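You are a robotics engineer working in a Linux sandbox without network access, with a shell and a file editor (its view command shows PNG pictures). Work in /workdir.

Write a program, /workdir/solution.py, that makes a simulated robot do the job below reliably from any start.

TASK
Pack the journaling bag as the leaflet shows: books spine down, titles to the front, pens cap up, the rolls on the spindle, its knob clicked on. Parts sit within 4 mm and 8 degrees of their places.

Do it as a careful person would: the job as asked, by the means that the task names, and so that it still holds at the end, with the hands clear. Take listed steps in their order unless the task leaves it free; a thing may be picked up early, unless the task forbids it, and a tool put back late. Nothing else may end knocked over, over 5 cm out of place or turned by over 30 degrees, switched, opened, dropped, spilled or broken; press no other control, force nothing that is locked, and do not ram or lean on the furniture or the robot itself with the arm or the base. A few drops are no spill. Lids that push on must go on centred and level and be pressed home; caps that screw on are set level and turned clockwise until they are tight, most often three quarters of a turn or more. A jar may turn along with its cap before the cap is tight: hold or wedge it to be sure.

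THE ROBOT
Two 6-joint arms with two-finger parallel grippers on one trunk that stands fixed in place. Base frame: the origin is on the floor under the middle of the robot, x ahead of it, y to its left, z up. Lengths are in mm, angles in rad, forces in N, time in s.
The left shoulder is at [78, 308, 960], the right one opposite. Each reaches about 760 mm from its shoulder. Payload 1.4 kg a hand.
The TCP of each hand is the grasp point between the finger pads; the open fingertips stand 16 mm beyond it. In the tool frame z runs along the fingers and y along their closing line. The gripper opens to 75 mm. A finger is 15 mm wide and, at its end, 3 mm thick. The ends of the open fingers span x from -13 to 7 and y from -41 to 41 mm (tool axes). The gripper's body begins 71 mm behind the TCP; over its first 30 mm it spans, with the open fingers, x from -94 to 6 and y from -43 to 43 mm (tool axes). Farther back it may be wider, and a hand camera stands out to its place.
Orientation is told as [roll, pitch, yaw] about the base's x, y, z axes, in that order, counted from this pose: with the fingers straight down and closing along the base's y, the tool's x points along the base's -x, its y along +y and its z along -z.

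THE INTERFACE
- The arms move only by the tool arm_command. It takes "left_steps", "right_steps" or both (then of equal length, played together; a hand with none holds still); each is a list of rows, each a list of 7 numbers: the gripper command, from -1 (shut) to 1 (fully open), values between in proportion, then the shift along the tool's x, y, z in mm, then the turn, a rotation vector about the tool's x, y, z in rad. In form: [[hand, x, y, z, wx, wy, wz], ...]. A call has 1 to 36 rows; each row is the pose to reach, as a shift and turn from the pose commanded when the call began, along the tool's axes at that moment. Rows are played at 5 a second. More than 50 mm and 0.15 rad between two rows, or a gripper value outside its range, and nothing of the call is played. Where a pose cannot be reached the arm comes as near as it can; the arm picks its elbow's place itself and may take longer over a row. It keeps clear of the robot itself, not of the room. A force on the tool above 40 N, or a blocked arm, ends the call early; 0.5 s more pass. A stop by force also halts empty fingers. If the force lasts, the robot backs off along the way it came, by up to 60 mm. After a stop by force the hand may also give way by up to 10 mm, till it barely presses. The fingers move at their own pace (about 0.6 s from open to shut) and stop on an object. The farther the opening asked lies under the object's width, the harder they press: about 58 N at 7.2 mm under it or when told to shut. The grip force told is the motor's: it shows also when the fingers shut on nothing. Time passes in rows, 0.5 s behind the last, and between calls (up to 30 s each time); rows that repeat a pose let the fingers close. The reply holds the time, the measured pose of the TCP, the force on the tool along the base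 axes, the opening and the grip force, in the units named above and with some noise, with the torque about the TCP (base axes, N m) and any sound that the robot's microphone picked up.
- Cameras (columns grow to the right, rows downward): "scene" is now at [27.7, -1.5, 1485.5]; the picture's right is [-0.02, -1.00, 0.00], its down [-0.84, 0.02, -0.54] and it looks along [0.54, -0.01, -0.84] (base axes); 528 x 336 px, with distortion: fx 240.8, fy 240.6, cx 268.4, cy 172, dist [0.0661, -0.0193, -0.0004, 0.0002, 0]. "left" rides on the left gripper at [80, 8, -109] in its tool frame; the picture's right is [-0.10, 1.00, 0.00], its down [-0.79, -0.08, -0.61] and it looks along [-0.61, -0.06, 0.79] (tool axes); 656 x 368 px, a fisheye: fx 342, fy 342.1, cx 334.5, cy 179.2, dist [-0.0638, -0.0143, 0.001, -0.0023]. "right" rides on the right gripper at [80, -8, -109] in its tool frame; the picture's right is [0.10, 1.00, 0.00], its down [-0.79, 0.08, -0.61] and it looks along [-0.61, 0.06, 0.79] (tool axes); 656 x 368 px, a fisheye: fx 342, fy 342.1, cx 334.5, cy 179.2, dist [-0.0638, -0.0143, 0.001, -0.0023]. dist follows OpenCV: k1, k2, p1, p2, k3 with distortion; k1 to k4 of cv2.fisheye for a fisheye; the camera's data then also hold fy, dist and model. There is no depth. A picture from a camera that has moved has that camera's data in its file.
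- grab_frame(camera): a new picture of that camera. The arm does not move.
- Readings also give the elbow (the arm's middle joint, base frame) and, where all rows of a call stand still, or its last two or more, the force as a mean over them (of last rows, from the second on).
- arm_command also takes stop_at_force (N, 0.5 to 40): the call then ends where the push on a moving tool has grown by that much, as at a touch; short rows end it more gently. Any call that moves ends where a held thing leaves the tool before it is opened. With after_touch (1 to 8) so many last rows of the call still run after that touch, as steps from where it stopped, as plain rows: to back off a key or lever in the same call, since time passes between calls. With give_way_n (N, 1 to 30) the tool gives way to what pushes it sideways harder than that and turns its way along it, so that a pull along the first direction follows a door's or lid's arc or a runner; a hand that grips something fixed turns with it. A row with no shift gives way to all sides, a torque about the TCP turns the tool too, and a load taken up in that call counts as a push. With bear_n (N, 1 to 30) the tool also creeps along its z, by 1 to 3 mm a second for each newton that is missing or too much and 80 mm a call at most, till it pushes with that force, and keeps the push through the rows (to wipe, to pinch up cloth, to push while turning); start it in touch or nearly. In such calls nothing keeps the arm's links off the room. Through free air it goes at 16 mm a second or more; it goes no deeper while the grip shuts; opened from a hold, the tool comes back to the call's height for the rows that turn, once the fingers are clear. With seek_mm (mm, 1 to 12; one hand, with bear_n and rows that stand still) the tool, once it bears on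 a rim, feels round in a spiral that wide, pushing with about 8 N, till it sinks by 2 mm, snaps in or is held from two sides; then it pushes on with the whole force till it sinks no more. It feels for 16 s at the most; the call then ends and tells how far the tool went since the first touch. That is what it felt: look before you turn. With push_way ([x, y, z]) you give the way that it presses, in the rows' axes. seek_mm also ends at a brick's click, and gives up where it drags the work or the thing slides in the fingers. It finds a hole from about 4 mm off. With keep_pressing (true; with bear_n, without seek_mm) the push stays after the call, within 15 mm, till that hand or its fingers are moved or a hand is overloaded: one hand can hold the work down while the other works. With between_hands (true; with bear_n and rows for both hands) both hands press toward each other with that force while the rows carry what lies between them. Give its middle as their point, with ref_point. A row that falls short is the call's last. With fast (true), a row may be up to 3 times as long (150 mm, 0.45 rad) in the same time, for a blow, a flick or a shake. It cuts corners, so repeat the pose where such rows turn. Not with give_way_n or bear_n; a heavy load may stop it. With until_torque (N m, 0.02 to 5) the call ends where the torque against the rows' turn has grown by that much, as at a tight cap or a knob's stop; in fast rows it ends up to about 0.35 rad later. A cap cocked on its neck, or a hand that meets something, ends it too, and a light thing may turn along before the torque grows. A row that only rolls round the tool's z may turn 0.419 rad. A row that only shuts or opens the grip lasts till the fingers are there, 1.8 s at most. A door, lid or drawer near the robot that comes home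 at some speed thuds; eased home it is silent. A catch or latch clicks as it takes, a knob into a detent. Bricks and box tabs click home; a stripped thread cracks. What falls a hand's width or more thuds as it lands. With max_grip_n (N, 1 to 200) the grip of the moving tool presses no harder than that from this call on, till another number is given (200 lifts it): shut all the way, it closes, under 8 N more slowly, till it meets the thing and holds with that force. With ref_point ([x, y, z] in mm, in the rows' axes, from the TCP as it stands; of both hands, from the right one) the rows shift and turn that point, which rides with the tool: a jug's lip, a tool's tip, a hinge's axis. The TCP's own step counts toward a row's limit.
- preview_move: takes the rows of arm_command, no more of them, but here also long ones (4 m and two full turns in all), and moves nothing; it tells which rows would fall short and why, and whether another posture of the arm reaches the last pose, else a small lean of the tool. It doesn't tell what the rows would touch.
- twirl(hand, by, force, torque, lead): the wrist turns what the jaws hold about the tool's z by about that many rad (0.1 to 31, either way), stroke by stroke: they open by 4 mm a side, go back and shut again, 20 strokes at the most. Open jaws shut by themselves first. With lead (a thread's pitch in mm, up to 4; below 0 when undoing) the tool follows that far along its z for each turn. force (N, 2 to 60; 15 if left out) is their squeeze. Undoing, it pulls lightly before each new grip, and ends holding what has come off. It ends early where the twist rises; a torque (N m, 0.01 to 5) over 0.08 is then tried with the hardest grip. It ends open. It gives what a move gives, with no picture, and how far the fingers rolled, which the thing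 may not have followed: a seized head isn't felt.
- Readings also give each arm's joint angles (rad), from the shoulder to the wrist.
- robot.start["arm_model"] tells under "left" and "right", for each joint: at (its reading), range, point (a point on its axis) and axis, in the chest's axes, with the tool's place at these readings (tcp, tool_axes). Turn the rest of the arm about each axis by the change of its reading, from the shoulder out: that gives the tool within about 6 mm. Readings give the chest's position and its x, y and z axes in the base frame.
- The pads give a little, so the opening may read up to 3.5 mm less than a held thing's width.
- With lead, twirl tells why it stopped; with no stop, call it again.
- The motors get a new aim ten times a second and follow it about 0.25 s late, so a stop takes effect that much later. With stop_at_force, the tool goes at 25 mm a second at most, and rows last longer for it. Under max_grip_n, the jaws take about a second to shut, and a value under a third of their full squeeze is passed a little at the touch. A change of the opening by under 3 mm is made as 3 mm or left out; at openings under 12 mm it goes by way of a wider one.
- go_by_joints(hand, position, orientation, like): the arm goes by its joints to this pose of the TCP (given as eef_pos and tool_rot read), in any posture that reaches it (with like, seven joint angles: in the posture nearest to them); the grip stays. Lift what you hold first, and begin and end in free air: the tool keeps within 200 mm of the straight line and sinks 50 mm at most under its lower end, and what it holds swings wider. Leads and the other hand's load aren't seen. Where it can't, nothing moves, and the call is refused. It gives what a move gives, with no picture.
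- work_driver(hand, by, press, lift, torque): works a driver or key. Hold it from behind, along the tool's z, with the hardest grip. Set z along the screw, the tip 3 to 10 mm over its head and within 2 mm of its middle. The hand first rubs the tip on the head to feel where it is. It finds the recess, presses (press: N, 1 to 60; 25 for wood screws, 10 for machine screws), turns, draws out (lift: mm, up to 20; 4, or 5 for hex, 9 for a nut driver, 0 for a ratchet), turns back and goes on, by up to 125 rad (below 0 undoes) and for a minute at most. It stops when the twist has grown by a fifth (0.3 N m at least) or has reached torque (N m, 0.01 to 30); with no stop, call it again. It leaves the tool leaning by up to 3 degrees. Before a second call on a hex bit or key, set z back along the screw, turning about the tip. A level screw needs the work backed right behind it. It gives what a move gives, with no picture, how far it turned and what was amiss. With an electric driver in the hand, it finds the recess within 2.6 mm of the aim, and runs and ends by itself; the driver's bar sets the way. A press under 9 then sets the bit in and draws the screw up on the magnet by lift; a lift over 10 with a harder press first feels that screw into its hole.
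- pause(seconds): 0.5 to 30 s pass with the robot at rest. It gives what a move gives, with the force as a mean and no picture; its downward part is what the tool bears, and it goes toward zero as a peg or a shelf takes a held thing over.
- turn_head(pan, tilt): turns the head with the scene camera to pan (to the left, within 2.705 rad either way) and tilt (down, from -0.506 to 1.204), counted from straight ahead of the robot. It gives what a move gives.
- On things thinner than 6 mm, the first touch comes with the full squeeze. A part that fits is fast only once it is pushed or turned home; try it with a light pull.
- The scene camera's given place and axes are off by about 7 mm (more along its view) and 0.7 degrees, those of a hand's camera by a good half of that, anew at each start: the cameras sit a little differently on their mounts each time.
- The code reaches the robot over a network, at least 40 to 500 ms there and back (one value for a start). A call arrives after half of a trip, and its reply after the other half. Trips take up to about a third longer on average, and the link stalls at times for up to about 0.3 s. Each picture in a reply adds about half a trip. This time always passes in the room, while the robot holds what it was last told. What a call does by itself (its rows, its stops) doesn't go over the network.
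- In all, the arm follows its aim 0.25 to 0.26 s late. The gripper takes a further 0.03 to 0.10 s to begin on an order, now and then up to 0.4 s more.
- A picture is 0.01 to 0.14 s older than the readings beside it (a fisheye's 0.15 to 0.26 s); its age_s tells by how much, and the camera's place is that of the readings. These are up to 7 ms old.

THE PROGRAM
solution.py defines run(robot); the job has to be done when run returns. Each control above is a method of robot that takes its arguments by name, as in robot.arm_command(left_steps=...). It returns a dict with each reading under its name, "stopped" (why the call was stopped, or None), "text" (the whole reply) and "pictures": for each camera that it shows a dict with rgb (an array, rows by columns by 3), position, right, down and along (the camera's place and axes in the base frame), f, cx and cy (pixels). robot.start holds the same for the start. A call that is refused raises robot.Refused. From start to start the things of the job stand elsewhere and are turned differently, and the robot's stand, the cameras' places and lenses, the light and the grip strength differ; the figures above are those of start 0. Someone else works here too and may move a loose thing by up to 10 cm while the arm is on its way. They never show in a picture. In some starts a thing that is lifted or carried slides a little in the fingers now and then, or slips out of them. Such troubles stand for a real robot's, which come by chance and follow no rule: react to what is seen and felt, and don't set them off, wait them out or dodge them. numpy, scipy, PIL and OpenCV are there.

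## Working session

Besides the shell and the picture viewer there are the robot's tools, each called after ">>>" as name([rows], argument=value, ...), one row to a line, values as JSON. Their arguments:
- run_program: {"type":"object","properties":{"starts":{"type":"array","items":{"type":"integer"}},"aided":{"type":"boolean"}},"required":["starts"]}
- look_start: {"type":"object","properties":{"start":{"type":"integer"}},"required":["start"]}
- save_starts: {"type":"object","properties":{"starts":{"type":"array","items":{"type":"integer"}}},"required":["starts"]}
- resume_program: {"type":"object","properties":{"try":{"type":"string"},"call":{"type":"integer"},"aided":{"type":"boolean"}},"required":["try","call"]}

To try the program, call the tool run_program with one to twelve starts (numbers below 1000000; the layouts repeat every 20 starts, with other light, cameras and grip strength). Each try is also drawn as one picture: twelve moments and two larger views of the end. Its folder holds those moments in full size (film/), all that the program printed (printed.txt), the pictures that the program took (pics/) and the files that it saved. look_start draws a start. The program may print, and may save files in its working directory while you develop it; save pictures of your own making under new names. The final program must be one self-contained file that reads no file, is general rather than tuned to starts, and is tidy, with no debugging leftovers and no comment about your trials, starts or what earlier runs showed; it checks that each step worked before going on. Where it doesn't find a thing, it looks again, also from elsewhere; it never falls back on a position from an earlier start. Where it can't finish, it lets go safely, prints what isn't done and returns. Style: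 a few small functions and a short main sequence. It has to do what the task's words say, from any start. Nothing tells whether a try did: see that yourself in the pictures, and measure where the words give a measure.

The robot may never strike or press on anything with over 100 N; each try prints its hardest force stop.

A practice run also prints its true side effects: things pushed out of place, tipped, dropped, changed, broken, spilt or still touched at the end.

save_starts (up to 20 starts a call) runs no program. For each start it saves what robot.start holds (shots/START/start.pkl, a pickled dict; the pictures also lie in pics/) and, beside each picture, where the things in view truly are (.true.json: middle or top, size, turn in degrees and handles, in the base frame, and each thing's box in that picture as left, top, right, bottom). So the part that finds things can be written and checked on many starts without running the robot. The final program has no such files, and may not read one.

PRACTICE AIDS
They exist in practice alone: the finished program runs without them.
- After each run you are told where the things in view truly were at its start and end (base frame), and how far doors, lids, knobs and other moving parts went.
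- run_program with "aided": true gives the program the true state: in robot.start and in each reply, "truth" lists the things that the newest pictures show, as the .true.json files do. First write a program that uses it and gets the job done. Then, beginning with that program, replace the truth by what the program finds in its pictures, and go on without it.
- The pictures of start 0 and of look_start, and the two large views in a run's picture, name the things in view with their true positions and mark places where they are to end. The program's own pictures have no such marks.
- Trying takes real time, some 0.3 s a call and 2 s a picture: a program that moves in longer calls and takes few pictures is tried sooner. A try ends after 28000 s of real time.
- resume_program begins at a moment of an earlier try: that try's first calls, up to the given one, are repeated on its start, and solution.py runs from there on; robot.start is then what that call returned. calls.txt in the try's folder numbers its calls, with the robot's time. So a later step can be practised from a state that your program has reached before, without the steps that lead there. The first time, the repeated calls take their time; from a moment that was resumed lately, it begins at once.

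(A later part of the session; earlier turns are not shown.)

```bash
cd /workdir; cat src/p5_vision.py
```

```text
# ---------------------------------------------------------------- fitting outlines to pictures

TONE_AXES = np.array([[0.3, 1.8, 0.9], [0.5, -1.8, 0.9], [0.2, 0.0, -1.8]], np.float32)
MODEL_ERROR = np.diag(np.square([0.12, 0.12, 0.25, 0.002, 0.002, 0.001]))
RANDOM = np.random.default_rng(0)


def tone(rgb):
    """Brightness and two colour differences; their contrasts don't depend on exposure or colour cast."""
    return np.log(np.asarray(rgb, np.float32) + 12) @ TONE_AXES


def grid(*ticks):
    return np.stack(np.meshgrid(*ticks), -1).reshape(-1, len(ticks))


def lookup(image, pixels, method=cv2.INTER_LINEAR):
    pixels = pixels.astype(np.float32)
    rows = pixels.reshape(-1, pixels.shape[-2], 2)
    values = [cv2.remap(image, rows[i:i + 30000], None, method, borderMode=cv2.BORDER_REPLICATE)
              for i in range(0, len(rows), 30000)]
    return np.concatenate(values).reshape(pixels.shape[:-1] + image.shape[2:])


def given_pose(picture):
    pose = shift(*picture['position'])
    pose[:3, :3] = Rotation.from_matrix(np.c_[picture['right'], picture['down'], picture['along']]).as_matrix()
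    return pose


@functools.lru_cache(maxsize=5)
def grain_of(view):
    """Which way the edges run at each pixel, be they ever so faint: cosine and sine of twice their angle."""
    down, across = np.gradient(cv2.GaussianBlur(layers_of(view)[1][..., 0], (0, 0), 0.4))
    ways = cv2.GaussianBlur(np.dstack([down ** 2 - across ** 2, -2 * across * down, across ** 2 + down ** 2]), (0, 0), 0.8)
    return ways[..., :2] / (ways[..., 2:] + 0.012 ** 2)


@functools.lru_cache(maxsize=5)
def layers_of(view):
    """A view's colours and tones with the grain smoothed out, and its tones smoothed more."""
    rgb = cv2.GaussianBlur(np.asarray(view.picture['rgb'], np.float32), (0, 0), 0.6)
    return rgb, tone(rgb), cv2.GaussianBlur(tone(view.picture['rgb']), (0, 0), 1.1)


class View:
    """A picture with the pose it was taken from, and the shapes and poses of the hands in it."""
    COARSE = np.array([164, 92])        # the size of its depth map

    def __init__(self, picture, pose, hands):
        self.picture, self.pose, self.hands = picture, pose, hands
        self.lens, self.fisheye = np.array(picture['dist'], float), picture['model'] == 'fisheye'
        self.focal, self.middle = np.array([picture['f'], picture['fy']]), np.array([picture['cx'], picture['cy']])
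        self.size, self.depths = np.array(picture['rgb'].shape[1::-1]), None
        self.shown, self.missed = [], []        # the things that it bears out, and those that it doesn't

    def project(self, points):
        """The pixels of points given in the camera's axes."""
        across, k = np.linalg.norm(points[..., :2], axis=-1, keepdims=True) + 1e-9, self.lens
        angle = np.arctan2(across, points[..., 2:])
        if self.fisheye:
            radius = angle * np.polyval([k[3], k[2], k[1], k[0], 1], np.minimum(angle, 1.2) ** 2)
        else:
            radius = np.tan(np.minimum(angle, 1.2))
            radius = radius * np.polyval([k[4], k[1], k[0], 1], np.minimum(radius, 1.8) ** 2)
        return points[..., :2] / across * radius * self.focal + self.middle

    def rays(self, pixels):
        """The directions in the room that pixels look along."""
        angles = np.linspace(0, 1.05, 50)
        radii = (self.project(np.c_[np.sin(angles), 0 * angles, np.cos(angles)]) - self.middle)[:, 0] / self.focal[0]
        offsets = (pixels - self.middle) / self.focal
        angle = np.interp(np.linalg.norm(offsets, axis=1), radii, angles)[:, None]
        return np.c_[unit(offsets) * np.sin(angle), np.cos(angle)] @ self.pose[:3, :3].T

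    def screen(self, scene):
        """Work out how far the view reaches at and round each pixel before a hand or a shape of the scene is in the way."""
        pixels = (grid(*map(np.arange, self.COARSE)) + 0.5) * self.size / self.COARSE - 0.5
        depth, colour = cast(self.hands + scene, self.pose[:3, 3], self.rays(pixels))
        depth = np.where((colour == TABLE_COLOUR).all(1), FAR, depth) * self.shows(pixels, 2)
        self.depths = cv2.erode(depth.reshape(self.COARSE[::-1]).astype(np.float32), np.ones((3, 3)), borderValue=0)

    def depth_at(self, pixels):
        return lookup(self.depths, (pixels + 0.5) * np.float32(self.COARSE / self.size) - 0.5, cv2.INTER_NEAREST)

    def sharpness(self, points):
        """From 0 to 1: how well the view shows some points of the room."""
        points = apply(inverse(self.pose), points)
        distance, pixels = np.linalg.norm(points, axis=-1), self.project(points)
        return (self.depth_at(pixels) > distance - 10) * self.shows(pixels) * np.minimum(1, 330 / distance) ** 4

    def shows(self, pixels, border=3):
        inside = ((pixels > border) & (pixels < self.size - 1 - border)).all(-1)
        return inside & (np.linalg.norm((pixels - self.middle) / self.focal, axis=-1) < (0.93 if self.fisheye else 2))


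def dot(a, b):
    return np.einsum('...i,...i', a, b)


def agreement(inner, outer, own, expected):
    """From 0 to 1: how much the tones on both sides of an edge show the contrast expected there,
    or the thing's own tone against some other background, or at least some contrast."""
    seen, due = inner - outer, dot(expected, expected)
    power = dot(seen, seen)
    contrast = np.exp(-(power + due - 2 * dot(seen, expected)) / (0.15 + 0.9 * due))
    leeway = 1 / (np.float32([0.7, 0.1, 0.1]) + np.float32([0, 0.25, 0.25]) * dot(own[..., 1:], own[..., 1:])[..., None])
    colour = np.exp(-dot((inner - own) ** 2, leeway)) - np.exp(-dot((outer - own) ** 2, leeway))
    like = np.maximum(np.maximum(contrast, 0.8 * colour), 0.45 * power / (power + 0.05))
    return like * power / (power + 0.003 + 0.03 * np.minimum(due, 1))


class Outline:
    """The edges that a shape should show in a view, with the contrast expected across each."""

    def __init__(self, view, shape, pose, scene, most=500):
        self.view, self.seen_as = view, inverse(view.pose) @ pose
        eye = inverse(self.seen_as)[:3, 3]
        points, runs = np.swapaxes(shape.contours(eye), 0, 1)
        pixels = self.project(points)
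        along = self.project(points + runs) - pixels
        length = np.linalg.norm(along, axis=1) * view.shows(pixels)
        gap = max(2.5, length.sum() / most / 2)
        picked = np.diff(np.floor(np.cumsum(length) / gap), prepend=0) > 0
        points, runs, pixels, along = points[picked], runs[picked], pixels[picked], along[picked]
        normals = unit(along[:, ::-1] * (1, -1))
        aside = unit(np.cross(points - eye, runs))
        aside *= 1.5 / (((self.project(points + aside) - pixels) * normals).sum(1, keepdims=True) + 1e-9)
        sights = apply(pose, np.vstack([points, points + aside, points - aside])) - view.pose[:3, 3]
        depth, colour = cast([(shape, pose), *view.hands, *scene], view.pose[:3, 3], unit(sights))
        depth, tones = depth.reshape(3, -1), tone(colour).reshape(3, -1, 3)
        inward = np.where(depth[1] < depth[2], 1, -1).astype(np.float32)[:, None]
        own, expected = np.where(inward > 0, tones[1], tones[2]), (tones[1] - tones[2]) * inward
        distance, normals = np.linalg.norm(points - eye, axis=1), normals * inward
        strength = np.linalg.norm(expected, axis=1)
        kept = (depth[0] > distance - 1) & (depth.min(0) > distance - 40) & (strength > 0.08)
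        self.points, self.pixels, self.normals, self.expected = points[kept], pixels[kept], normals[kept], expected[kept]
        self.own, self.distance, self.weights = own[kept], distance[kept], np.tanh(strength[kept] / 0.4) * gap / 2.5
        self.length = self.weights.sum() * 2.5
        lens = np.stack([self.project(self.points + 0.1 * axis) - self.pixels for axis in np.eye(3)], -1) / 0.1
        self.slopes = np.concatenate([lens, -lens @ skew(self.points)], -1)     # pixels per step of the pose

    def project(self, points):
        return self.view.project(apply(self.seen_as, points))

    def moved(self, steps):
        return self.pixels.astype(np.float32) + np.tensordot(steps, self.slopes, (1, 2)).astype(np.float32)

    def rate(self, steps):
        """How well the picture bears out each edge after each of some steps of the pose."""
        pixels, aside = self.moved(steps), 1.7 * self.normals.astype(np.float32)
        _, _, soft = layers_of(self.view)
        return agreement(lookup(soft, pixels + aside), lookup(soft, pixels - aside), self.own, self.expected)

    def match(self, step, reach):
        """How far the picture's edges lie from the outline after a step, and how like it they are."""
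        along = np.arange(-reach - 1.5, reach + 1.6, 0.5)
        strips = self.moved(step[None])[0, :, None] + self.normals[:, None] * along[:, None]
        rgb, tones = [lookup(layer, strips) for layer in layers_of(self.view)[:2]]
        like = agreement(tones[:, 6:], tones[:, :-6], self.own[:, None], self.expected[:, None])
        rise = np.linalg.norm(rgb[:, 2:] - rgb[:, :-2], axis=-1)
        before, peak, after = rise[:, 1:-3], rise[:, 2:-2], rise[:, 3:-1]
        like = like * ((peak >= before) & (peak > after))
        best = np.arange(len(like)), (like * np.sqrt(peak) * np.exp(-(along[3:-3] / reach) ** 2)).argmax(1)
        fraction = (before - after)[best] / np.minimum((before + after - 2 * peak)[best], -1e-6)
        return along[3:-3][best[1]] + 0.25 * np.clip(fraction, -1, 1), like[best]


def align(view, shape, pose, spread, scene):
    """The step of the pose, within its covariance, after which the outline fits best."""
    values, vectors = np.linalg.eigh(spread)
    root, best = vectors * np.sqrt(np.maximum(values, 0)), np.zeros(6)
    for scale in (1.4, 0.5, 0.2, 0.08):
        outline = Outline(view, shape, pose @ pose_of(root @ best), scene, most=200)
        if len(outline.weights) < 8:
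            break
        effect = np.einsum('nij,ni->nj', outline.slopes, outline.normals) @ root * scale
        pixels = np.linalg.svd(effect, compute_uv=False) / np.sqrt(len(effect))
        if pixels[0] < 0.6:
            break
        tries = RANDOM.normal(size=(int(min(60 * np.prod(1 + pixels), 6000)), 6)) * scale
        tries[0] = 0
        fit = outline.rate(tries @ root.T) @ outline.weights / outline.weights.sum()
        best = best + tries[(fit - 0.003 * np.square(best + tries).sum(1)).argmax()]
    return root @ best


@dataclass
class Fit:
    """An outline's fit: the step to the pose seen, what the picture tells of that step, the share
    of the outline that was found (if strict, in the direction where it is least), and its length in pixels."""
    step: np.ndarray
    info: np.ndarray
    pull: np.ndarray
    quality: float
    length: float


def fit_outline(view, shape, pose, spread, scene, strict=False):
    start = align(view, shape, pose, spread, scene)
    outline = Outline(view, shape, pose @ pose_of(start), scene)
    if len(outline.weights) < 8:
        return Fit(start, np.zeros((6, 6)), np.zeros(6), 0.0, 0.0)
    effect, step = np.einsum('nij,ni->nj', outline.slopes, outline.normals), np.zeros(6)
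    for reach in (3.0, 2.0, 1.5, 1.5):
        offsets, like = outline.match(step, reach)
        offsets = offsets + effect @ step
        for _ in range(3):
            miss = offsets - effect @ step
            weights = like / (1 + (miss / (0.3 * reach)) ** 2) / 0.6 ** 2
            info = effect.T * weights @ effect
            pull = effect.T * weights @ offsets + info @ start
            step = spread @ np.linalg.solve(np.eye(6) + info @ spread, pull) - start
    like = np.minimum(4 / 3 * like, 0.8) if strict else like
    found = like * np.exp(-miss ** 2 / (0.8 + np.square(0.3 * view.focal[0] / outline.distance))) * outline.weights
    quality, ways = found.sum() / outline.weights.sum(), unit(effect[:, :2])
    if strict:
        quality = eigvalsh(ways.T * found @ ways + 5 * quality * np.eye(2), ways.T * outline.weights @ ways + 5 * np.eye(2))[0]
    # A slim shape's size in the picture tells little of its distance.
    sight = (inverse(outline.seen_as)[:3, 3] - shape.centre) * max(0.6 / np.median(shape.high - shape.low) - 0.004, 0)
    damping = inverse(np.eye(6) + info @ (MODEL_ERROR + covariance(np.r_[sight, 0, 0, 0][:, None])))
    return Fit(start + step, damping @ info, damping @ pull, quality, outline.length)


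class Pattern:
    """Some points of a shape as a view should show them; `points` are in the camera's axes."""
    view = points = gap = None

    def seek(self, reach, fineness):
        """The shift along the table, up to `reach` either way, after which the picture is most like
        the pattern; that likeness, up to 1; and the share of the pattern that is in sight."""
        view = self.view
        pixels = view.project(self.points)
        slopes = np.stack([view.project(self.points + way) - pixels for way in view.pose[:2, :3]])
        count = 2 * reach * np.linalg.norm(slopes[:, 0], axis=1).max() * fineness / self.gap
        shifts = grid(*[np.linspace(-reach, reach, int(count) + 2)] * 2)
        pixels = pixels.astype(np.float32) + np.tensordot(shifts.astype(np.float32), slopes.astype(np.float32), 1)
        in_sight = (view.depth_at(pixels) > np.linalg.norm(self.points, axis=1) - 10).astype(np.float32)
        like, share = self.likeness(pixels, in_sight), in_sight.mean(1)
        best = (like * np.minimum(share, 0.8)).argmax()
        return shift(*shifts[best]), like[best], share[best]


class Patch(Pattern):
    """The colours of a shape and of the ground round it, which is taken to look like the table."""

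    def __init__(self, view, shape, pose):
        self.view, eye = view, view.pose[:3, 3]
        corners = view.project(apply(inverse(view.pose) @ pose, hull(*[solid.corners for solid in shape.solids])))
        rim = cv2.convexHull(corners.astype(np.float32))
        border = 0.2 * np.sqrt(cv2.contourArea(rim)) + 1
        self.gap = border / 2.5
        pixels = grid(*[np.arange(low - border, high + border, self.gap) for low, high in zip(corners.min(0), corners.max(0))])
        rays = view.rays(pixels[[cv2.pointPolygonTest(rim, pixel, True) > -border for pixel in pixels.tolist()]])
        level = shift(z=TABLE_Z - apply(pose, shape.skin[::20])[:, 2].min())
        distance, colour = cast([(shape, level @ pose)], eye + level[:3, 3], rays)
        self.points, self.tones = apply(inverse(view.pose), eye + rays * distance[:, None]), tone(colour)

    def likeness(self, pixels, weights):
        seen, count = lookup(layers_of(self.view)[2], pixels) * weights[..., None], weights.sum(1) + 1e-3
        own, other = weights @ self.tones, seen.sum(1)
        shared = seen.reshape(len(seen), -1) @ self.tones.ravel() - dot(own, other) / count
        power = weights @ dot(self.tones, self.tones) + dot(seen, seen).sum(1) - (dot(own, own) + dot(other, other)) / count
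        return 2 * shared / (power + 1e-3 * count + 1e-3)


class Trace(Pattern):
    """The run of a shape's edges; this finds one that has the table's own colour."""

    def __init__(self, view, shape, pose):
        self.view, self.gap, seen_as = view, 1.6, inverse(view.pose) @ pose
        points, runs = np.swapaxes(shape.contours(inverse(seen_as)[:3, 3])[::2], 0, 1)
        sights = apply(pose, points) - view.pose[:3, 3]
        shown = cast([(shape, pose)], view.pose[:3, 3], unit(sights))[0] > np.linalg.norm(sights, axis=1) - 1
        self.points = apply(seen_as, points[shown])
        x, y = (view.project(apply(seen_as, (points + runs)[shown])) - view.project(self.points)).T
        length = np.hypot(x, y) + 1e-6
        self.ways = np.c_[x * x - y * y, 2 * x * y] / length[:, None] / length.sum()

    def likeness(self, pixels, weights):
        return dot(dot(lookup(grain_of(self.view), pixels), self.ways), weights)


def search(view, shape, region, stances, cell, within, pattern=Patch):
    """The best pose of a shape on the table for each of its stances and each cell of a region (x from, to,
    y from, to) that lies within some distance of the camera, as a list of score and pose."""
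    found = []
    for middle in grid(*[np.arange(low + cell / 2, high + cell / 2, cell) for low, high in (region[:2], region[2:])]):
        sight = apply(inverse(view.pose), [(*middle, TABLE_Z)])
        distance = np.linalg.norm(sight)
        if distance < within and view.shows(view.project(sight), -0.3 * cell * view.focal[0] / distance)[0]:
            for pose in on_table(*middle, 0) @ stances:
                move, like, share = pattern(view, shape, pose).seek(cell / 2, 1)
                found.append((like * min(share, 0.8), move @ pose))
    return found


def best_views(views, shape, pose):
    """The views that show a shape at a pose best, with weights that add up to less than 1."""
    samples = apply(pose, shape.skin[::len(shape.skin) // 30 + 1])
    weights = np.array([view.sharpness(samples).mean() for view in views])
    best = np.argsort(-weights)[:min(4, np.count_nonzero(weights))]
    return [(views[i], weights[i] / (weights[best].sum() + 0.1)) for i in best]


def appraise(views, shape, pose, scene):
    """From 0 to 1: how well some views bear out a shape near a pose on the table; and the pose seen."""
    total, poses = 0.0, [(0.0, pose)]
    for view, weight in best_views(views, shape, pose):
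        seen = Patch(view, shape, pose).seek(10, 2)[0] @ pose
        upright = adjoint(inverse(seen) @ shift(*seen[:3, 3])) * sigmas(2, 1, 0.005, 0.25)
        fit = fit_outline(view, shape, seen, covariance(upright), scene)
        seen = seen @ pose_of(fit.step)
        score = (2 * fit.quality + Patch(view, shape, seen).seek(1, 2)[1]) / 3
        total += weight * score
        poses.append((weight * score ** 3, seen))
    return total, max(poses, key=lambda entry: entry[0])[1]


def retrace(views, shape, pose):
    """From 0 to 1: how well the edges in some views run along a shape's outline near a pose; and the pose seen."""
    seen = [(weight, *Trace(view, shape, pose).seek(10, 1.5)) for view, weight in best_views(views, shape, pose)]
    poses = [(0.0, pose)] + [(weight * like ** 3, move @ pose) for weight, move, like, _ in seen]
    return sum(weight * like for weight, _, like, _ in seen), max(poses, key=lambda entry: entry[0])[1]
```

```bash
cd /workdir; cat src/p1_geometry.py src/p3_things.py; cat dev/hook.py; cat dev/e7.py; cat dev/build.sh
```

```text
"""Pack the journaling bag as its leaflet shows.

Every thing is a small model of convex solids. The models' outlines are fitted to the camera
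pictures, and one Kalman filter keeps the places of the things together with the errors of the
arms and cameras. Each part is looked at, gripped, measured in the hand, set into its place and
looked at again. Lengths are in mm, angles in rad; poses are 4 x 4 matrices.
"""
import contextlib
import functools
import itertools
from dataclasses import dataclass

import cv2
import numpy as np
from scipy import ndimage
from scipy.linalg import eigvalsh
from scipy.spatial import ConvexHull
from scipy.spatial.transform import Rotation

TABLE_Z = 750.0
DOWN = np.diag([-1.0, 1.0, -1.0, 1.0])      # the tool's axes with the fingers straight down
inverse = np.linalg.inv


# ---------------------------------------------------------------- poses and kinematics

def shift(x=0.0, y=0.0, z=0.0):
    x, y, z = np.broadcast_arrays(x, y, z)
    pose = np.tile(np.eye(4), x.shape + (1, 1))
    pose[..., :3, 3] = np.stack([x, y, z], -1)
    return pose


def spin(axis, angle):
    """The turn about the x (0), y (1) or z (2) axis."""
    angle = np.asarray(angle, float)
    pose = np.tile(np.eye(4), angle.shape + (1, 1))
    i, j = (axis + 1) % 3, (axis + 2) % 3
    pose[..., i, i] = pose[..., j, j] = np.cos(angle)
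    pose[..., j, i], pose[..., i, j] = np.sin(angle), -np.sin(angle)
    return pose


def pose_of(step):
    """The pose for a shift and a rotation vector, six numbers."""
    step = np.asarray(step, float)
    pose = shift(step[..., 0], step[..., 1], step[..., 2])
    pose[..., :3, :3] = Rotation.from_rotvec(step[..., 3:]).as_matrix()
    return pose


def step_of(pose):
    return np.concatenate([pose[..., :3, 3], Rotation.from_matrix(pose[..., :3, :3]).as_rotvec()], -1)


def apply(pose, points):
    return np.asarray(points, float) @ np.swapaxes(pose[..., :3, :3], -1, -2) + pose[..., None, :3, 3]


def skew(v):
    return np.cross(np.eye(3), np.asarray(v)[..., None, :])


def adjoint(pose):
    """Carries a small step in the pose's own frame over into the frame it is given in."""
    turn = pose[:3, :3]
    return np.block([[turn, skew(pose[:3, 3]) @ turn], [np.zeros((3, 3)), turn]])


def unit(v):
    return v / (np.linalg.norm(v, axis=-1, keepdims=True) + 1e-12)


def heading(pose):
    return np.arctan2(pose[..., 1, 0], pose[..., 0, 0])


def on_table(x, y, yaw):
    return shift(x, y, TABLE_Z) @ spin(2, yaw)


SHOULDER, UPPER_ARM, FOREARM, WRIST = 20.0, 264.0, (245.0, 60.0), 74.0
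WRIST_IN_TOOL = np.array([-44.0, 0.0, -166.3])


def arm_base(side):
    return shift(60.0, -300.0 * side, 960.0)


def link_frames(side, q):
    """Shoulder, elbow, wrist and tool frames for six joint angles; side is 1 for the right arm."""
    q = np.moveaxis(np.asarray(q, float), -1, 0)
    shoulder = arm_base(side) @ spin(2, side * q[0]) @ shift(SHOULDER) @ spin(1, q[1])
    elbow = shoulder @ shift(z=UPPER_ARM) @ spin(1, q[2] - np.pi / 2)
    wrist = elbow @ shift(FOREARM[0], 0, FOREARM[1]) @ spin(1, q[3] - np.pi / 2)
    tool = (wrist @ shift(z=-WRIST) @ spin(0, side * (np.pi / 2 - q[4])) @ spin(2, -side * q[5])
            @ DOWN @ shift(*-WRIST_IN_TOOL))
    return shoulder, elbow, wrist, tool


def forward(side, q):
    return link_frames(side, q)[-1]


def backward(side, tool):
    """The joint angles, elbow up, for a tool pose; the elbow is straight where it is out of reach."""
    tool = inverse(arm_base(side)) @ tool
    wrist = apply(tool, [WRIST_IN_TOOL])[..., 0, :]
    azimuth = np.arctan2(wrist[..., 1], wrist[..., 0])
    turn = spin(2, -azimuth) @ tool @ DOWN
    pitch = np.arctan2(turn[..., 0, 2], turn[..., 2, 2])
    out = np.hypot(wrist[..., 0], wrist[..., 1]) - SHOULDER + WRIST * np.sin(pitch)
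    up = wrist[..., 2] + WRIST * np.cos(pitch)
    fore = np.hypot(*FOREARM)
    bend = np.arccos(np.clip((out ** 2 + up ** 2 - UPPER_ARM ** 2 - fore ** 2) / (2 * UPPER_ARM * fore), -1, 1))
    shoulder = np.arctan2(out, up) - np.arctan2(fore * np.sin(bend), UPPER_ARM + fore * np.cos(bend))
    elbow = bend + np.arctan2(FOREARM[1], FOREARM[0])
    return np.stack([side * azimuth, shoulder, elbow, pitch - shoulder - elbow + np.pi,
                     np.pi / 2 + side * np.arcsin(np.clip(turn[..., 1, 2], -1, 1)),
                     -side * np.arctan2(turn[..., 1, 0], turn[..., 1, 1])], -1)


# ---------------------------------------------------------------- what the things look like

TABLE_COLOUR = np.array([98.0, 78.0, 67.0])
WHITE, CREAM, WOOD, LEATHER = (238, 234, 230), (228, 218, 200), (160, 118, 76), (142, 118, 94)
FELT, CANVAS, SHADE, STEEL = (98, 102, 96), (210, 202, 192), (42, 42, 40), (76, 78, 84)
DECK_Z, RIM_Z, RACK_Z, BLOCK_Z = 55.0, 83.3, 28.0, 36.0      # heights; the deck is the top of the bag's insert
SPINDLE = (85.0, 32.0)
# Cuts through a finger: z, x of its far edge, y of its inner and outer face.
FINGER = [(16, -6, 0.3, 3.3), (-9, -25, 0.3, 7.4), (-50, -64, 3.6, 24), (-63, -64, 4.6, 24)]

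# name: length, thickness, height, colour, y of its slot in the bag, y of its slot in the rack
BOOKS = {'ticket album': (125, 10, 80, (140, 105, 165), -0.8, -57), 'pocket diary': (140, 12, 92, (205, 115, 65), 16.7, -19),
         'sketchbook': (148, 14, 105, (45, 120, 120), 36.0, 19), 'travel journal': (160, 16, 120, (100, 75, 65), 57.3, 57)}
ROLLS = {'teal roll': (60, 125, 128), 'cream roll': (204, 196, 178), 'black roll': (62, 60, 61)}
# name: colour, place in the block; in the bag they stand in this order from the left
PENS = {'red pen': ((185, 62, 58), (0, 23)), 'orange pen': ((198, 112, 50), (-52, 69)), 'green pen': ((85, 145, 88), (52, -23)),
        'blue pen': ((58, 92, 168), (0, 69)), 'purple pen': ((118, 77, 155), (52, 23))}
# The bag's holes. name: x, y, depth, and the diameter or the length and width
HOLES = {**{name: (-45, book[4], 40, book[0] + 3, book[1] + 2) for name, book in BOOKS.items()},
         'eraser': (-99.8, -53.8, 22, 24, 13.8), 'correction roller': (-40, -53.8, 22, 31.8, 17.8),
         'peg stamp': (22, -53.8, 22, 19.7, 19.7), 'ink pad': (85.8, -53.8, 18, 37.8, 18.7),
         'paste stick': (101.8, -20.9, 35, 21.3), 'ruler': (52, -27.9, 45, 27.5, 5.1),
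         **{name: (-110 + 30 * i, -27.9, 45, 13.5) for i, name in enumerate(PENS)}}

# The leaflet's board and foot, from their left front corner: pose, size and colour
LEAFLET = [(shift(z=1) @ spin(0, -np.pi / 6), (424, 3, 305), (300, 300, 288)), (np.eye(4), (424, 195, 2), (175, 172, 161))]


def leaflet_shape():
    return Shape(*[Solid(apply(pose, box(x, y, 0, z, x / 2, y / 2)), colour) for pose, (x, y, z), colour in LEAFLET])


def bag_shape():
    holes = [Solid((drum if len(size) == 1 else box)(*size, DECK_Z - depth, DECK_Z + 0.01, x, y), SHADE)
             for x, y, depth, *size in HOLES.values()]
    rim = [apply(shift(x, y, RIM_Z) @ spin(axis, np.pi / 2), drum(5.2, -half, half))
           for x, y, axis, half in ((0, -72.5, 1, 132), (0, 72.5, 1, 132), (-132.5, 0, 0, 72), (132.5, 0, 0, 72))]
    return Shape(Solid(box(266, 146.4, 0, RIM_Z), CANVAS, Solid(box(261.2, 141, 3, RIM_Z + 0.01), CANVAS)),
                 Solid(box(261.2, 141, 3, DECK_Z), FELT, *holes), *[Solid(rod, LEATHER) for rod in rim],
                 Solid(hull(drum(27.6, DECK_Z, 98.3, *SPINDLE), drum(22.5, 98.3, 101, *SPINDLE)), (210, 165, 118)),
                 Solid(hull(drum(7.8, 101, 109.5, *SPINDLE), drum(5.5, 109.5, 111, *SPINDLE)), (210, 165, 118)),
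                 Solid(box(44, 0.6, 40, 66, 0, -73.5), (125, 62, 32)))


def rack_shape():
    slots = [Solid(box(length + 4, width + 3, 6, RACK_Z + 0.01, 0, y), (50, 38, 25)) for length, width, _, _, _, y in BOOKS.values()]
    return Shape(Solid(box(180, 150, 0, RACK_Z), WOOD, *slots))


def block_shape():
    pockets = [drum(14.7, 6, BLOCK_Z + 0.01, *at) for _, at in PENS.values()] + [drum(22.3, 18, BLOCK_Z + 0.01, 0, -23)]
    pockets += [box(length, width, 18, BLOCK_Z + 0.01, x, y) for length, width, x, y in (
        (28, 6, -52, 23), (24, 14, -52, -69), (32, 18, -52, -23), (20, 20, 0, -69), (38, 19, 52, -69))]
    return Shape(Solid(box(160, 175, 0, BLOCK_Z), WOOD, *[Solid(pocket, (70, 55, 40)) for pocket in pockets]))


def book_shape(length, width, height, colour):
    covers = [Solid(box(length, 1, 0, height, 0, side * (width - 1.6) / 2), colour) for side in (-1, 1)]
    pages = [Solid(box(length - 4.5, width - 2.6, low, high), CREAM) for low, high in ((2, height - 3.3), (height - 3.3, height - 3))]
    return Shape(*covers, *pages, Solid(box(length, width - 2.6, 0, 2), colour),
                 Solid(box(length + 0.4, width, height - 16, height - 11), (55, 52, 50)),
                 Solid(box(22, 0.3, height * 0.2, height * 0.76, -length * 0.22, 0.3 - width / 2), CREAM))


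def roll_shape(colour):
    core = colour if sum(colour) > 400 else (190, 182, 170)
    return Shape(Solid(drum(41.2, 0, 14.7), colour, Solid(drum(33, -0.01, 14.71), core)),
                 Solid(drum(33, 0, 14.7), core, Solid(drum(30, -0.01, 14.71), (170, 162, 156))))


def pen_shape(colour):
    return Shape(Solid(drum(12, 0, 88), WHITE), Solid(drum(12.2, 61, 67), colour),
                 Solid(hull(drum(12.7, 88, 133), drum(9.5, 133, 135)), colour))


@functools.cache
def lit_knob_shape():
    """The knob as it looks from afar, where no hand shades it."""
    return Shape(Solid(drum(37, 0, 3.4), (103, 83, 71)), Solid(drum(15.6, 3.4, 20.5), (115, 89, 72)),
                 Solid(hull(drum(15.6, 20.5, 20.6), drum(13.6, 21.9, 22)), (142, 113, 97)))


@functools.lru_cache(maxsize=8)
def gripper_shape(side, opening):
    """The fingers and the palm in the tool's axes; side is 1 for the right hand."""
    solids = [Solid(box(100, 100, -101, -70, -44), STEEL), Solid(box(86, 59, -70, -63, -37, -side * (opening / 2 - 5.5)), STEEL)]
    for way in (-1, 1):
        cuts = [[(x, way * (y + opening / 2), z) for x in (6, far) for y in faces] for z, far, *faces in FINGER]
        solids += [Solid(hull(lower, upper), STEEL) for lower, upper in zip(cuts, cuts[1:])]
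    return Shape(*solids)


def part_shapes():
    shapes = {name: book_shape(*book[:4]) for name, book in BOOKS.items()}
    shapes.update({name: roll_shape(colour) for name, colour in ROLLS.items()})
    shapes.update({name: pen_shape(colour) for name, (colour, _) in PENS.items()})
    return shapes | {
        'knob': Shape(Solid(drum(36.2, 0, 3.2), (100, 80, 68)), Solid(drum(36.2, 3.2, 3.5), (84, 70, 62)),
                      Solid(hull(drum(16.7, 3.5, 10), drum(16.2, 19.5, 19.6), drum(13.8, 20.7, 20.8)), (92, 74, 64))),
        'paste stick': Shape(Solid(drum(20, 0, 12.4), WHITE), Solid(drum(19.2, 12.4, 60.2), (88, 128, 66)),
                             Solid(hull(drum(19.7, 60.2, 84), drum(18, 84, 85)), WHITE)),
        'eraser': Shape(Solid(box(21.6, 11.6, 0, 42), (58, 78, 130)), Solid(box(20.4, 10.8, 42, 60), WHITE)),
        'correction roller': Shape(Solid(box(29, 15, 0, 51), (185, 145, 40)),
                                   Solid(hull(box(25, 11.5, 51, 52), box(8, 11.5, 71, 72)), WHITE)),
        'peg stamp': Shape(Solid(box(18, 18, 0, 59.5), (175, 135, 95)), Solid(box(18, 18, 59.5, 60), (230, 195, 155)),
                           Solid(drum(12, 60, 60.6), (165, 85, 65))),
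        'ink pad': Shape(Solid(box(35.4, 16.4, 0, 54), (180, 56, 50)), Solid(box(26, 16.8, 23, 46), WHITE)),
        'ruler': Shape(Solid(box(25.6, 3.6, 0, 150), (255, 245, 200)))}


@dataclass
class Place:
    """Where a part goes in a carrier, how deep it goes in there, and in how many turns it looks the same."""
    carrier: str
    pose: np.ndarray
    depth: float
    turns: int


@functools.cache
def places():
    """The parts' places, in the order of the leaflet's steps."""
    alike = dict.fromkeys([*PENS, 'paste stick'], 24) | {'correction roller': 2, 'ink pad': 2, 'peg stamp': 4}
    sunk = [(name, Place('bag', shift(x, y, DECK_Z - depth), depth, alike.get(name, 1))) for name, (x, y, depth, *_) in HOLES.items()]
    stacked = [(name, Place('bag', shift(*SPINDLE, DECK_Z + 15 * i), 45 - 15 * i, 24)) for i, name in enumerate(ROLLS)]
    return dict(sunk[:len(BOOKS)] + stacked + [('knob', Place('bag', shift(*SPINDLE, 101), 10, 24))] + sunk[len(BOOKS):])


@functools.cache
def homes():
    """Where the parts that come in the rack or the block stand in it."""
    spots = {name: ('rack', 0, book[5], RACK_Z, 22) for name, book in BOOKS.items()}
    spots |= {name: ('block', *at, BLOCK_Z, 30) for name, (_, at) in PENS.items()}
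    spots |= {'ruler': ('block', -52, 23, BLOCK_Z, 30), 'paste stick': ('block', 0, -23, BLOCK_Z, 18),
              'eraser': ('block', -52, -69, BLOCK_Z, 18)}
    return {name: Place(carrier, shift(x, y, top - depth), depth, places()[name].turns)
            for name, (carrier, x, y, top, depth) in spots.items()}


# ================================================================ development hook
import pickle, time, traceback, sys, os
np.set_printoptions(suppress=True, linewidth=170, precision=1)
LOG = []; REAL = {}; SHOTS = []; LASTFIT = []; STATE = {}
NOTES = open('notes.txt', 'w') if 'run_path' in __name__ else sys.stdout
def say(*a): print(f'[{len(LOG)}]', *a, flush=True, file=NOTES)
class Spy:
    def __init__(s, robot): s.r, s.start, s.Refused = robot, robot.start, robot.Refused
    def __getattr__(s, name):
        if name.startswith('__'): raise AttributeError(name)
        def call(**kw):
            t0 = time.time(); r = getattr(s.r, name)(**kw); REAL[name] = REAL.get(name, 0) + time.time() - t0
            slim = dict(r)
            if 'pictures' in r: slim['pictures'] = {k: {**p, 'rgb': None} for k, p in r['pictures'].items()}
            LOG.append((name, kw, slim)); s.last = r
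            for line in r.get('text', '').split('\n'):
                if any(w in line.lower() for w in ('sound', 'click', 'thud', 'heard', 'microphone', 'left the', 'slip', 'leant')): say('TEXT', line[:200])
            if r.get('stopped'): say('STOPPED', r['stopped'])
            return r
        return call
    def __reduce__(s): return (int, (0,))
def wrap(owner, name, after=None, before=None):
    old = getattr(owner, name) if not isinstance(owner, dict) else owner[name]
    def new(*a, **k):
        if before: before(*a, **k)
        r = old(*a, **k)
        if after: after(r, *a, **k)
        return r
    setattr(owner, name, new) if not isinstance(owner, dict) else owner.__setitem__(name, new)
wrap(Room, 'fit', lambda fit, *a: LASTFIT.append(fit))
def after_track(ok, room, view, camera, thing):
    if not SHOTS or SHOTS[-1]['call'] != len(LOG): SHOTS.append(dict(call=len(LOG), fits={}))
    s = SHOTS[-1]; fit = LASTFIT[0] if len(LASTFIT) == 1 or LASTFIT[-1].quality < LASTFIT[0].quality else LASTFIT[-1]
    s['fits'][thing.name] = (fit.quality, fit.length, max([f.step for f in LASTFIT if f.quality > 0.9 * fit.quality] or [fit.step], key=np.linalg.norm), LASTFIT[0].quality); LASTFIT.clear()
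    s['camera'] = camera.pose; s['poses'] = {t.name: t.pose for t in room.known()}; s['arms'] = [(a.side, a.opening, a.pose) for a in room.arms]
wrap(Room, 'track', after_track)
def fits(named=()): return ' '.join(f"{n[:6]}:{f'{q0:.2f}>' if q > q0 * 1.07 else ''}{q:.2f}/{l:.0f}/{np.linalg.norm(st[:3]):.1f}" for n, (q, l, st, q0) in SHOTS[-1]['fits'].items() if l > 60 or n in named)
wrap(Room, 'look', lambda r, room, arm, *p: say('  look', arm.name[0], fits([t.name for t in p])))
wrap(globals(), 'appraise', lambda r, views, shape, pose, scene: r[0] > 0.25 and say('  appraise', len(views), f'{shape.radius:.0f} {r[0]:.2f}', r[1][:2, 3]))
wrap(globals(), 'retrace', lambda r, views, shape, pose: r[0] > 0.25 and say('  retrace', len(views), f'{r[0]:.2f}', r[1][:2, 3]))
wrap(Room, 'find_parts', lambda r, room, parts, views, *a: [say('found' if t.found else 'MISSING', t.name, t.pose[:2, 3], np.degrees(heading(t.pose)).round()) for t in parts])
wrap(globals(), 'plan_move', lambda p, room, part, place: say('PLAN', part.name, p.arm.name, f'{p.cost:.1f} w{p.width:.0f}', p.grip[:3, 3], p.grip[:3, 2], p.place.carrier, p.place.pose[:2, 3]))
wrap(globals(), 'take', lambda r, room, part, plan, *a: say('taken', f'{plan.arm.opening:.1f}', step_of(inverse(plan.grip) @ inverse(part.local)) * (1, 1, 1, 57, 57, 57)))
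def offs(i): s = step_of(inverse(i.mouth) @ i.part.pose); return f'xyz {s[:3]} deg {np.degrees(s[3:])} F {i.arm.force}'
wrap(Insertion, '__init__', lambda r, i, *a: say('insertion', f'cost {i.cost:.1f} gap {i.gap}'))
ENTRIES = []
def state(i): return np.r_[step_of(inverse(i.mouth) @ i.part.pose), i.arm.force]
wrap(Insertion, 'hover', lambda r, i, lean, landing: (say('   hover', landing, np.degrees(lean), offs(i)), ENTRIES[-1].update(lean=lean, landing=landing, steps=[state(i)], joints=i.arm.joints, local=i.part.local, mouth=i.mouth, side=i.arm.side)))
wrap(Insertion, 'push', lambda r, i, lean, stages, *a, **k: (say('   push', np.array(stages[-1], float), offs(i)), ENTRIES[-1]['steps'].append(state(i))))
wrap(Insertion, 'enter', lambda r, i: (say('ENTER', i.part.name, r, ENTRIES[-1]['P']), ENTRIES[-1].update(ok=r)), lambda i: ENTRIES.append(dict(name=i.part.name, carrier=i.carrier.name, call=len(LOG), P=tuple(round(float(x), 2) for x in (LEAN, SET_BACK, BEAR, PULL, SWAY, STEER)))))
wrap(Insertion, 'sink', lambda r, i: say('SINK', i.part.name, r, offs(i)))
wrap(Insertion, 'click', lambda r, i: say('CLICK', r, offs(i)))
wrap(globals(), 'slide', lambda r, arm, pose, height, pace, touching=False: touching and say('   slide', height, f'{(arm.pose - pose)[:3, 3]}', arm.force))
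wrap(globals(), 'recover', None, lambda room, m: say('MISHAP', m))
def after_pack(ok, room, part):
    e = step_of(inverse(places()[part.name].pose) @ part.local); say('PACKED' if ok else 'FAILED', part.name, e[:3], np.degrees(e[3:5])); dump()
wrap(globals(), 'pack', after_pack, lambda room, part: (say('=====', part.name), checkpoint(room)))
def register():
    import types
    m = types.ModuleType('<run_path>'); m.__dict__.update(globals()); sys.modules['<run_path>'] = m
def checkpoint(room):
    if 'run_path' in __name__:
        register(); keep = room.clutter.points, {n: (t.shape, t.free_shape) for n, t in room.things.items()}; room.clutter.points = None
        for t in room.things.values(): t.shape = t.free_shape = None
        pickle.dump(room, open(f'ck_{len(LOG)}.pkl', 'wb')); room.clutter.points = keep[0]
        for n, t in room.things.items(): t.shape, t.free_shape = keep[1][n]
def restore(robot, folder, call):
    register(); room = pickle.load(open(f'/workdir/runs/{folder}/ck_{call}.pkl', 'rb'))
    room.robot = robot; LOG.extend([None] * call); room.clutter.points = Clutter().points
    shapes = {'leaflet': leaflet_shape(), 'bag': bag_shape(), 'rack': rack_shape(), 'block': block_shape()} | part_shapes()
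    for n, t in room.things.items(): t.shape = t.free_shape = shapes[n]
    for a in room.arms: a.robot = robot
    return room
def dump():
    if 'run_path' in __name__: pickle.dump(dict(start={k: v for k, v in STATE['start'].items() if k != 'pictures'}, log=LOG, shots=SHOTS, entries=ENTRIES), open('log.pkl', 'wb'))
_run = run
def run(robot):
    spy = Spy(robot); t0 = time.time(); STATE['start'] = robot.start
    try: globals().get('experiment', _run)(spy)
    except BaseException: print("CRASH"); traceback.print_exc(file=NOTES)
    print(f'end real {time.time() - t0:.0f}s cpu {time.process_time():.0f}s rss {__import__("resource").getrusage(0).ru_maxrss // 1000}', {k: round(v) for k, v in REAL.items()})
    dump()

TRIES = 6
def experiment(robot):
    if time.time() - os.path.getmtime('/workdir/solution.py') > 1200: print('LATE'); return
    room = Room(robot); room.survey(); failed = 0
    def stop(room, m):
        if 'not to be seen' in str(m) and not m.thing: raise TimeoutError
    wrap(globals(), 'recover', None, stop)
    for name in places():
        try: ok = pack(room, room.things[name])
        except TimeoutError: ok = False; say('GIVEN UP', name)
        if not ok:
            print('FAILED', name); failed += 1
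            if any(a.held for a in room.arms) or failed > 1 or len(LOG) > 600: return
    for arm in room.arms: room.park(arm)
#!/bin/bash
# build.sh [experiment.py] : dev build of solution.py
cd /workdir; cat src/p[0-9]*.py dev/hook.py ${1:+dev/$1} > solution.py; python -c "compile(open('solution.py').read(),'s','exec')"
```

```bash
cd /workdir; cat dev/s71.py; cat dev/fake.py; cat dev/t15.py; cat dev/t16.py; cat dev/s66.py
```

```text
from show import *
def sample(v,pts): return lookup(layers_of(v)[2],v.project(apply(inverse(v.pose),pts))[None])[0]
for run,s,a,b in ((20,61,6,75),(19,55,6,62),(20,67,6,120),(19,59,6,126),(19,52,222,230),(19,57,219,227),(20,60,273,306),(19,58,513,522),(19,51,355,364),(20,65,6,176)):
    D=load(run,s); V=[View(p,given_pose(p),[]) for p in (picture(D,a),picture(D,b))]
    P=[x for x in D['shots'] if x['call']<=a][-1]['poses']; out=[]
    for n in CARRIERS:
        pts=apply(P[n],SH[n].skin[::20]); A,B=[sample(v,pts) for v in V]
        cc=lambda A,B:np.corrcoef((A-A.mean(0)).ravel(),(B-B.mean(0)).ravel())[0,1]
        out.append(f'{n} {cc(A,B):.3f} (x+5 {cc(A,sample(V[1],pts+(5,0,0))):.2f} y+5 {cc(A,sample(V[1],pts+(0,5,0))):.2f} y+10 {cc(A,sample(V[1],pts+(0,10,0))):.2f})')
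    print(s,a,b,*out)
# a purely kinematic robot with perfect sight, for checking the logic
from lib import *
NAMES={'journaling bag':'bag','book rack':'rack','pen block':'block'}
class Fake:
    Refused=Exception
    def __init__(s,n):
        s.start=pickle.load(open(f'/workdir/shots/{n}/start.pkl','rb')); s.state=dict(s.start); s.cmd={}; s.calls=0; s.rows=0
        for a in ('left','right'):
            p=shift(*s.start[a+'_eef_pos']); p[:3,:3]=Rotation.from_euler('xyz',s.start[a+'_tool_rot']).as_matrix(); s.cmd[a]=p@DOWN
        s.state.update(stopped=None,text='heard: click'); s.width=0
    def arm_command(s,left_steps=None,right_steps=None,**k):
        a,rows=('left',left_steps) if left_steps else ('right',right_steps); rows=np.array(rows); s.calls+=1; s.rows+=len(rows)
        P=s.cmd[a]@pose_of(rows[:,1:]); Q=np.concatenate([s.cmd[a][None],P]); d=step_of(inverse(Q[:-1])@Q[1:])
        assert len(rows)<=36 and np.linalg.norm(d[:,:3],axis=1).max()<50 and np.linalg.norm(d[:,3:],axis=1).max()<.15, d
        side=1 if a=='right' else -1; q=s.__dict__.setdefault('q',{}).get(a,backward(side,s.cmd[a]))
        for c in backward(side,P): q=np.clip(q,c-FRICTION,c+FRICTION)
        s.q[a]=q; M=forward(side,q)
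        s.cmd[a]=P[-1]; s.state[a+'_eef_pos']=M[:3,3]; s.state[a+'_tool_rot']=Rotation.from_matrix((M@DOWN)[:3,:3]).as_euler('xyz')
        s.state[a+'_gripper_width']=max((rows[-1,0]+1)*37.5,s.width if rows[-1,0]==-1 else 0)
        return dict(s.state)
    def turn_head(s,**k): pass
    def go_by_joints(s,**k): pass
# offline: the whole job on a kinematic robot with perfect sight
from t14 import *
import types
room,f=setup(DIRS[int(sys.argv[1])]); t0=time.time()
def look(arm,*parts): return types.SimpleNamespace(shown=list(room.things.values()),missed=[])
room.look=look; Insertion.click=lambda s: True
_take=lib.take
def take(room,part,plan): f.width=plan.width-2; _take(room,part,plan)
lib.take=take
for name in places():
    print(name,pack(room,room.things[name]),f.calls,f.rows,f'{time.time()-t0:.0f}',flush=True)
# offline: plan costs over the whole job, from the first checkpoint of a run of each layout
from ck import *
def first(run,start):
    calls=sorted(int(f.split('_')[-1][:-4]) for f in glob.glob(f'/workdir/runs/{run:03d}_start{start}/ck_*.pkl'))
    return ck(run,start,calls[0])
SRC={k:(20,60+k) for k in range(10)}|{k:(19,40+k) for k in range(10,20)}
SRC[1]=(int(glob.glob('/workdir/runs/*_start41')[-1].split('/')[-1][:3]),41)
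if __name__=='__main__':
  for i in sys.argv[1:]:
    room=first(*SRC[int(i)]); out=[]; t0=time.time()
    for name,place in places().items():
        part=room.things[name]
        if not part.found: out.append(name+' ???'); room.stand(part,room.things['bag'],place.pose); continue
        for k in range(3):
            p=plan_move(room,part,place); out.append(f"{name[:3]}:{p.arm.name[0]}{p.cost:.0f}{'' if p.place is place else '>'}")
            if p.place.depth: room.stand(part,room.things[p.place.carrier],p.place.pose)
            else: room.stand(part,None,room.things[p.place.carrier].pose@p.place.pose)
            if p.place is place: break
    print(i,' '.join(out),f'{time.time()-t0:.0f}s',flush=True)
from t16 import *
def upto(i,stop):
    room=first(*SRC[i])
    for name,place in places().items():
        if name==stop: break
        room.stand(room.things[name],room.things['bag'],place.pose)
    return room
def topview(room,p,s=1.2):
    im=np.zeros((int(600*s),int(900*s),3),np.uint8); c=p.pose[:3,3]
    px=lambda q:np.c_[(c[1]-q[:,1]+450)*s,(c[0]-q[:,0]+200)*s].astype(np.int32)
    h=(room.clutter.distances<0).sum(-1)
    for i,j in zip(*np.nonzero(h)): cv2.circle(im,tuple(px(room.clutter.points[i,j,:1])[0]),4,(0,0,60+10*int(h[i,j])),-1)
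    for t in room.known():
        for so in t.shape.solids:
            q=apply(t.pose,so.corners); cv2.polylines(im,[cv2.convexHull(px(q))],True,(0,255,255) if t is p else (200,200,200),1)
    for a in room.arms: cv2.line(im,tuple(px(c[None])[0]),tuple(px(arm_base(a.side)[None,:3,3])[0]),(90,90,0),1)
    return im
if __name__=='__main__':
    ims=[]
    for i,n in ((7,'correction roller'),(14,'ink pad'),(1,'correction roller'),(1,'ink pad')):
        room=upto(i,n); p=room.things[n]; print(i,n,p.pose[:3,3],np.degrees(heading(p.pose))); ims.append(topview(room,p,.8))
    tile(ims,2)
```

```bash
cd /workdir; ls -t dev | head -12; for f in dev/s6[789].py dev/s70.py; do echo "## $f"; cat $f; done; cat dev/t14.py dev/ck.py dev/sub.py
```

```text
all.py
s72.py
s71.py
s70.py
e9.py
s69.py
s68.py
s67.py
s66.py
t16.py
s65.py
s64.py
## dev/s67.py
from s66 import *
for i,n in ((7,'correction roller'),(14,'ink pad'),(1,'correction roller'),(12,'ink pad'),(9,'ink pad')):
    room=upto(i,n); p=room.things[n]; g=grips_for(p.shape); print(i,n)
    for arm in room.arms:
      rows=[]
      for roll in (-.3,-.15,0,.15,.3):
        row=[]
        for yaw in (-.6,-.45,-.3,-.15,0,.15,.3,.45,.6):
            poses=g.poses@shift(z=PAD)@spin(0,roll)@shift(z=-PAD)
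            G=Grips(spin(2,yaw)@poses,g.widths+abs(np.sin(yaw))*15+abs(np.sin(roll))*15,g.costs)
            c=rate_holds(arm,G,turned(p.pose,places()[n].turns),room.obstacles(p),0,12)[0]+g.costs
            row.append(min(c.min(),999))
        rows.append(row)
      if np.min(rows)<999: print(arm.name); print(np.round(rows).astype(int))
## dev/s68.py
from show import *
np.set_printoptions(precision=3)
def pose(r,a):
    p=shift(*r[a+'_eef_pos']); p[:3,:3]=Rotation.from_euler('xyz',r[a+'_tool_rot']).as_matrix(); return p@DOWN
out=[]
for f in sorted(glob.glob('/workdir/runs/0[12][09]*/log.pkl')):
    try: D=pickle.load(open(f,'rb'))
    except Exception: continue
    if not isinstance(D,dict) or 'log' not in D or D['log'][0] is None or '010_' in f: continue
    cmd={a:pose(D['start'],a) for a in ('left','right')}
    for i,(n,kw,r) in enumerate(D['log'],1):
        if n!='arm_command': continue
        a='left' if 'left_steps' in kw else 'right'; side=1 if a=='right' else -1; rows=np.array(kw[a+'_steps'])
        Q=backward(side,cmd[a]@pose_of(rows[:,1:])); bad='out of reach' in r['text']
        out.append((Q[:,2].min(),f.split('/')[-2],i,bad,Q[Q[:,2].argmin()],backward(side,pose(r,a))[2],Q[-1,2]))
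        if bad: print('BAD',f.split('/')[-2],i,len(Q),Q[:3],Q[-1]); break
        cmd[a]=pose(r,a) if r['stopped'] else cmd[a]@pose_of(rows[-1,1:])
out.sort(key=lambda e:e[0])
for e in out[:25]: print(e[1:4],e[4],f'{e[5]:.3f} {e[6]:.3f}')
print(sum(e[0]<.6 for e in out),len(out))
## dev/s69.py
from show import *
np.set_printoptions(precision=3)
def pose(r,a):
    p=shift(*r[a+'_eef_pos']); p[:3,:3]=Rotation.from_euler('xyz',r[a+'_tool_rot']).as_matrix(); return p@DOWN
out=[]
for f in sorted(glob.glob('/workdir/runs/0[12][09]*/log.pkl')):
    try: D=pickle.load(open(f,'rb'))
    except Exception: continue
    if not isinstance(D,dict) or 'log' not in D or D['log'][0] is None or '010_' in f: continue
    cmd={a:pose(D['start'],a) for a in ('left','right')}
    for i,(n,kw,r) in enumerate(D['log'],1):
        if n!='arm_command': continue
        a='left' if 'left_steps' in kw else 'right'; side=1 if a=='right' else -1; rows=np.array(kw[a+'_steps'])
        if 'out of reach' in r['text'] or r['stopped']: break
        cmd[a]=cmd[a]@pose_of(rows[-1,1:]); c=backward(side,cmd[a]); q=backward(side,pose(r,a))
        if i<len(D['log']) and D['log'][i][0]=='grab_frame': out.append(np.r_[c,(c-q)*1000,int(f.split('/')[-2][-2:]),i,r[a+'_force']])
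out=np.array(out); np.set_printoptions(precision=0)
for lo,hi in ((.4,.47),(.47,.55),(.55,.7),(.7,1),(1,1.5),(1.5,3)):
    m=(out[:,2]>lo)&(out[:,2]<=hi); print(lo,hi,m.sum(),'mean',out[m,6:12].mean(0),'sd',out[m,6:12].std(0),'p99',np.percentile(abs(out[m,6:12]),99,axis=0))
np.set_printoptions(precision=2)
m=np.argsort(-abs(out[:,8]))[:25]
for e in out[m]: print(e[12:14].astype(int),e[:6],e[6:12].round().astype(int),e[14:])
## dev/s70.py
from lib import *
import re,types
for side,q,text in pickle.load(open('/workdir/runs/021_start5/probe.pkl','rb')):
    arm=types.SimpleNamespace(side=side,true_pose=lambda j:forward(side,j))
    m=re.search(r'\(row (\d+): ([^;]*); short by (\S+)',text)
    B=arm_balls(arm,q,75); i=int(m[1])-1 if m else len(q)-1
    rooms=np.full((len(TRUNK),B.shape[1]),40.)
    for k,t in enumerate(TRUNK): near,left=t.room(B[i]); rooms[k,near]=left
    k,b=np.unravel_index(rooms.argmin(),rooms.shape)
    print(side,len(q),m and (m[1],m[2][-14:],m[3]),forward(side,q[i])[:3,3].round(),'box',k,'room',rooms.min().round(),B[i,b].round(),b-B.shape[1])
# offline: the whole job on a kinematic robot with perfect sight
from sv import *
from fake import Fake
import lib
TN={'correction roller':'correction roller','peg stamp':'peg stamp','small ink pad':'ink pad'}
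def setup(d):
    V,T,D=survey(d); n=int(d[-2:]); f=Fake(n%20); room=Room(f)
    mk=lambda s,p:View(p,s['camera'],[(gripper_shape(a,round(w,1)),q) for a,w,q in s['arms']])
    for c in room.carriers: c.put(V[-1][0]['poses'][c.name],np.zeros(6))
    L=pickle.load(open(d+'/loose.pkl','rb')); L['knob']=on_table(*KNOB[n],0)
    if n==35: L['black roll']=on_table(376,430,0)
    for t in truth(n%20):
        if t['name'] in TN: L[TN[t['name']]]=on_table(*t['centre'][:2],np.radians(t['yaw']))
    for k,p in L.items(): room.things[k].put(p,np.zeros(6))
    for e in V: room.chart(mk(*e))
    return room,f
if __name__=='__main__':
  for i in sys.argv[1:]:
    d=DIRS[int(i)]; room,f=setup(d); out=[]; t0=time.time()
    for name,place in places().items():
        part=room.things[name]
        if not part.found: out.append(name+' ???'); continue
        for k in range(3):
            p=plan_move(room,part,place); out.append(f"{name[:4]}:{p.arm.name[0]}{p.cost:.0f}{'' if p.place is place else '>'}")
            room.stand(part,room.things[p.place.carrier],p.place.pose)
            if p.place is place: break
    print(d[-2:],' '.join(out),f'{time.time()-t0:.0f}s',flush=True)
from show import *
import types, lib
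def ck(run,start,call):
    m=types.ModuleType('<run_path>'); m.__dict__.update(lib.__dict__); sys.modules['<run_path>']=m
    room=pickle.load(open(f'/workdir/runs/{run:03d}_start{start}/ck_{call}.pkl','rb')); room.clutter.points=Clutter().points
    for n,t in room.things.items(): t.shape=t.free_shape=SH[n]
    return room
def heightmap(room,s=5):
    c=room.clutter; h=(c.distances<0).sum(-1)
    im=cv2.applyColorMap(np.uint8(h*9),cv2.COLORMAP_JET); im[h==0]=0
    return np.ascontiguousarray(cv2.resize(im,None,fx=s,fy=s,interpolation=cv2.INTER_NEAREST)[::-1,::-1])
def at(p,s=5): return int((800-p[1])/10*s-s/2),int((900-p[0])/10*s-s/2)
def sub(f,a,b):
    import glob
    p,=glob.glob(f'/workdir/src/{f}*'); s=open(p).read(); assert s.count(a)==1,(f,a,s.count(a)); open(p,'w').write(s.replace(a,b))
```

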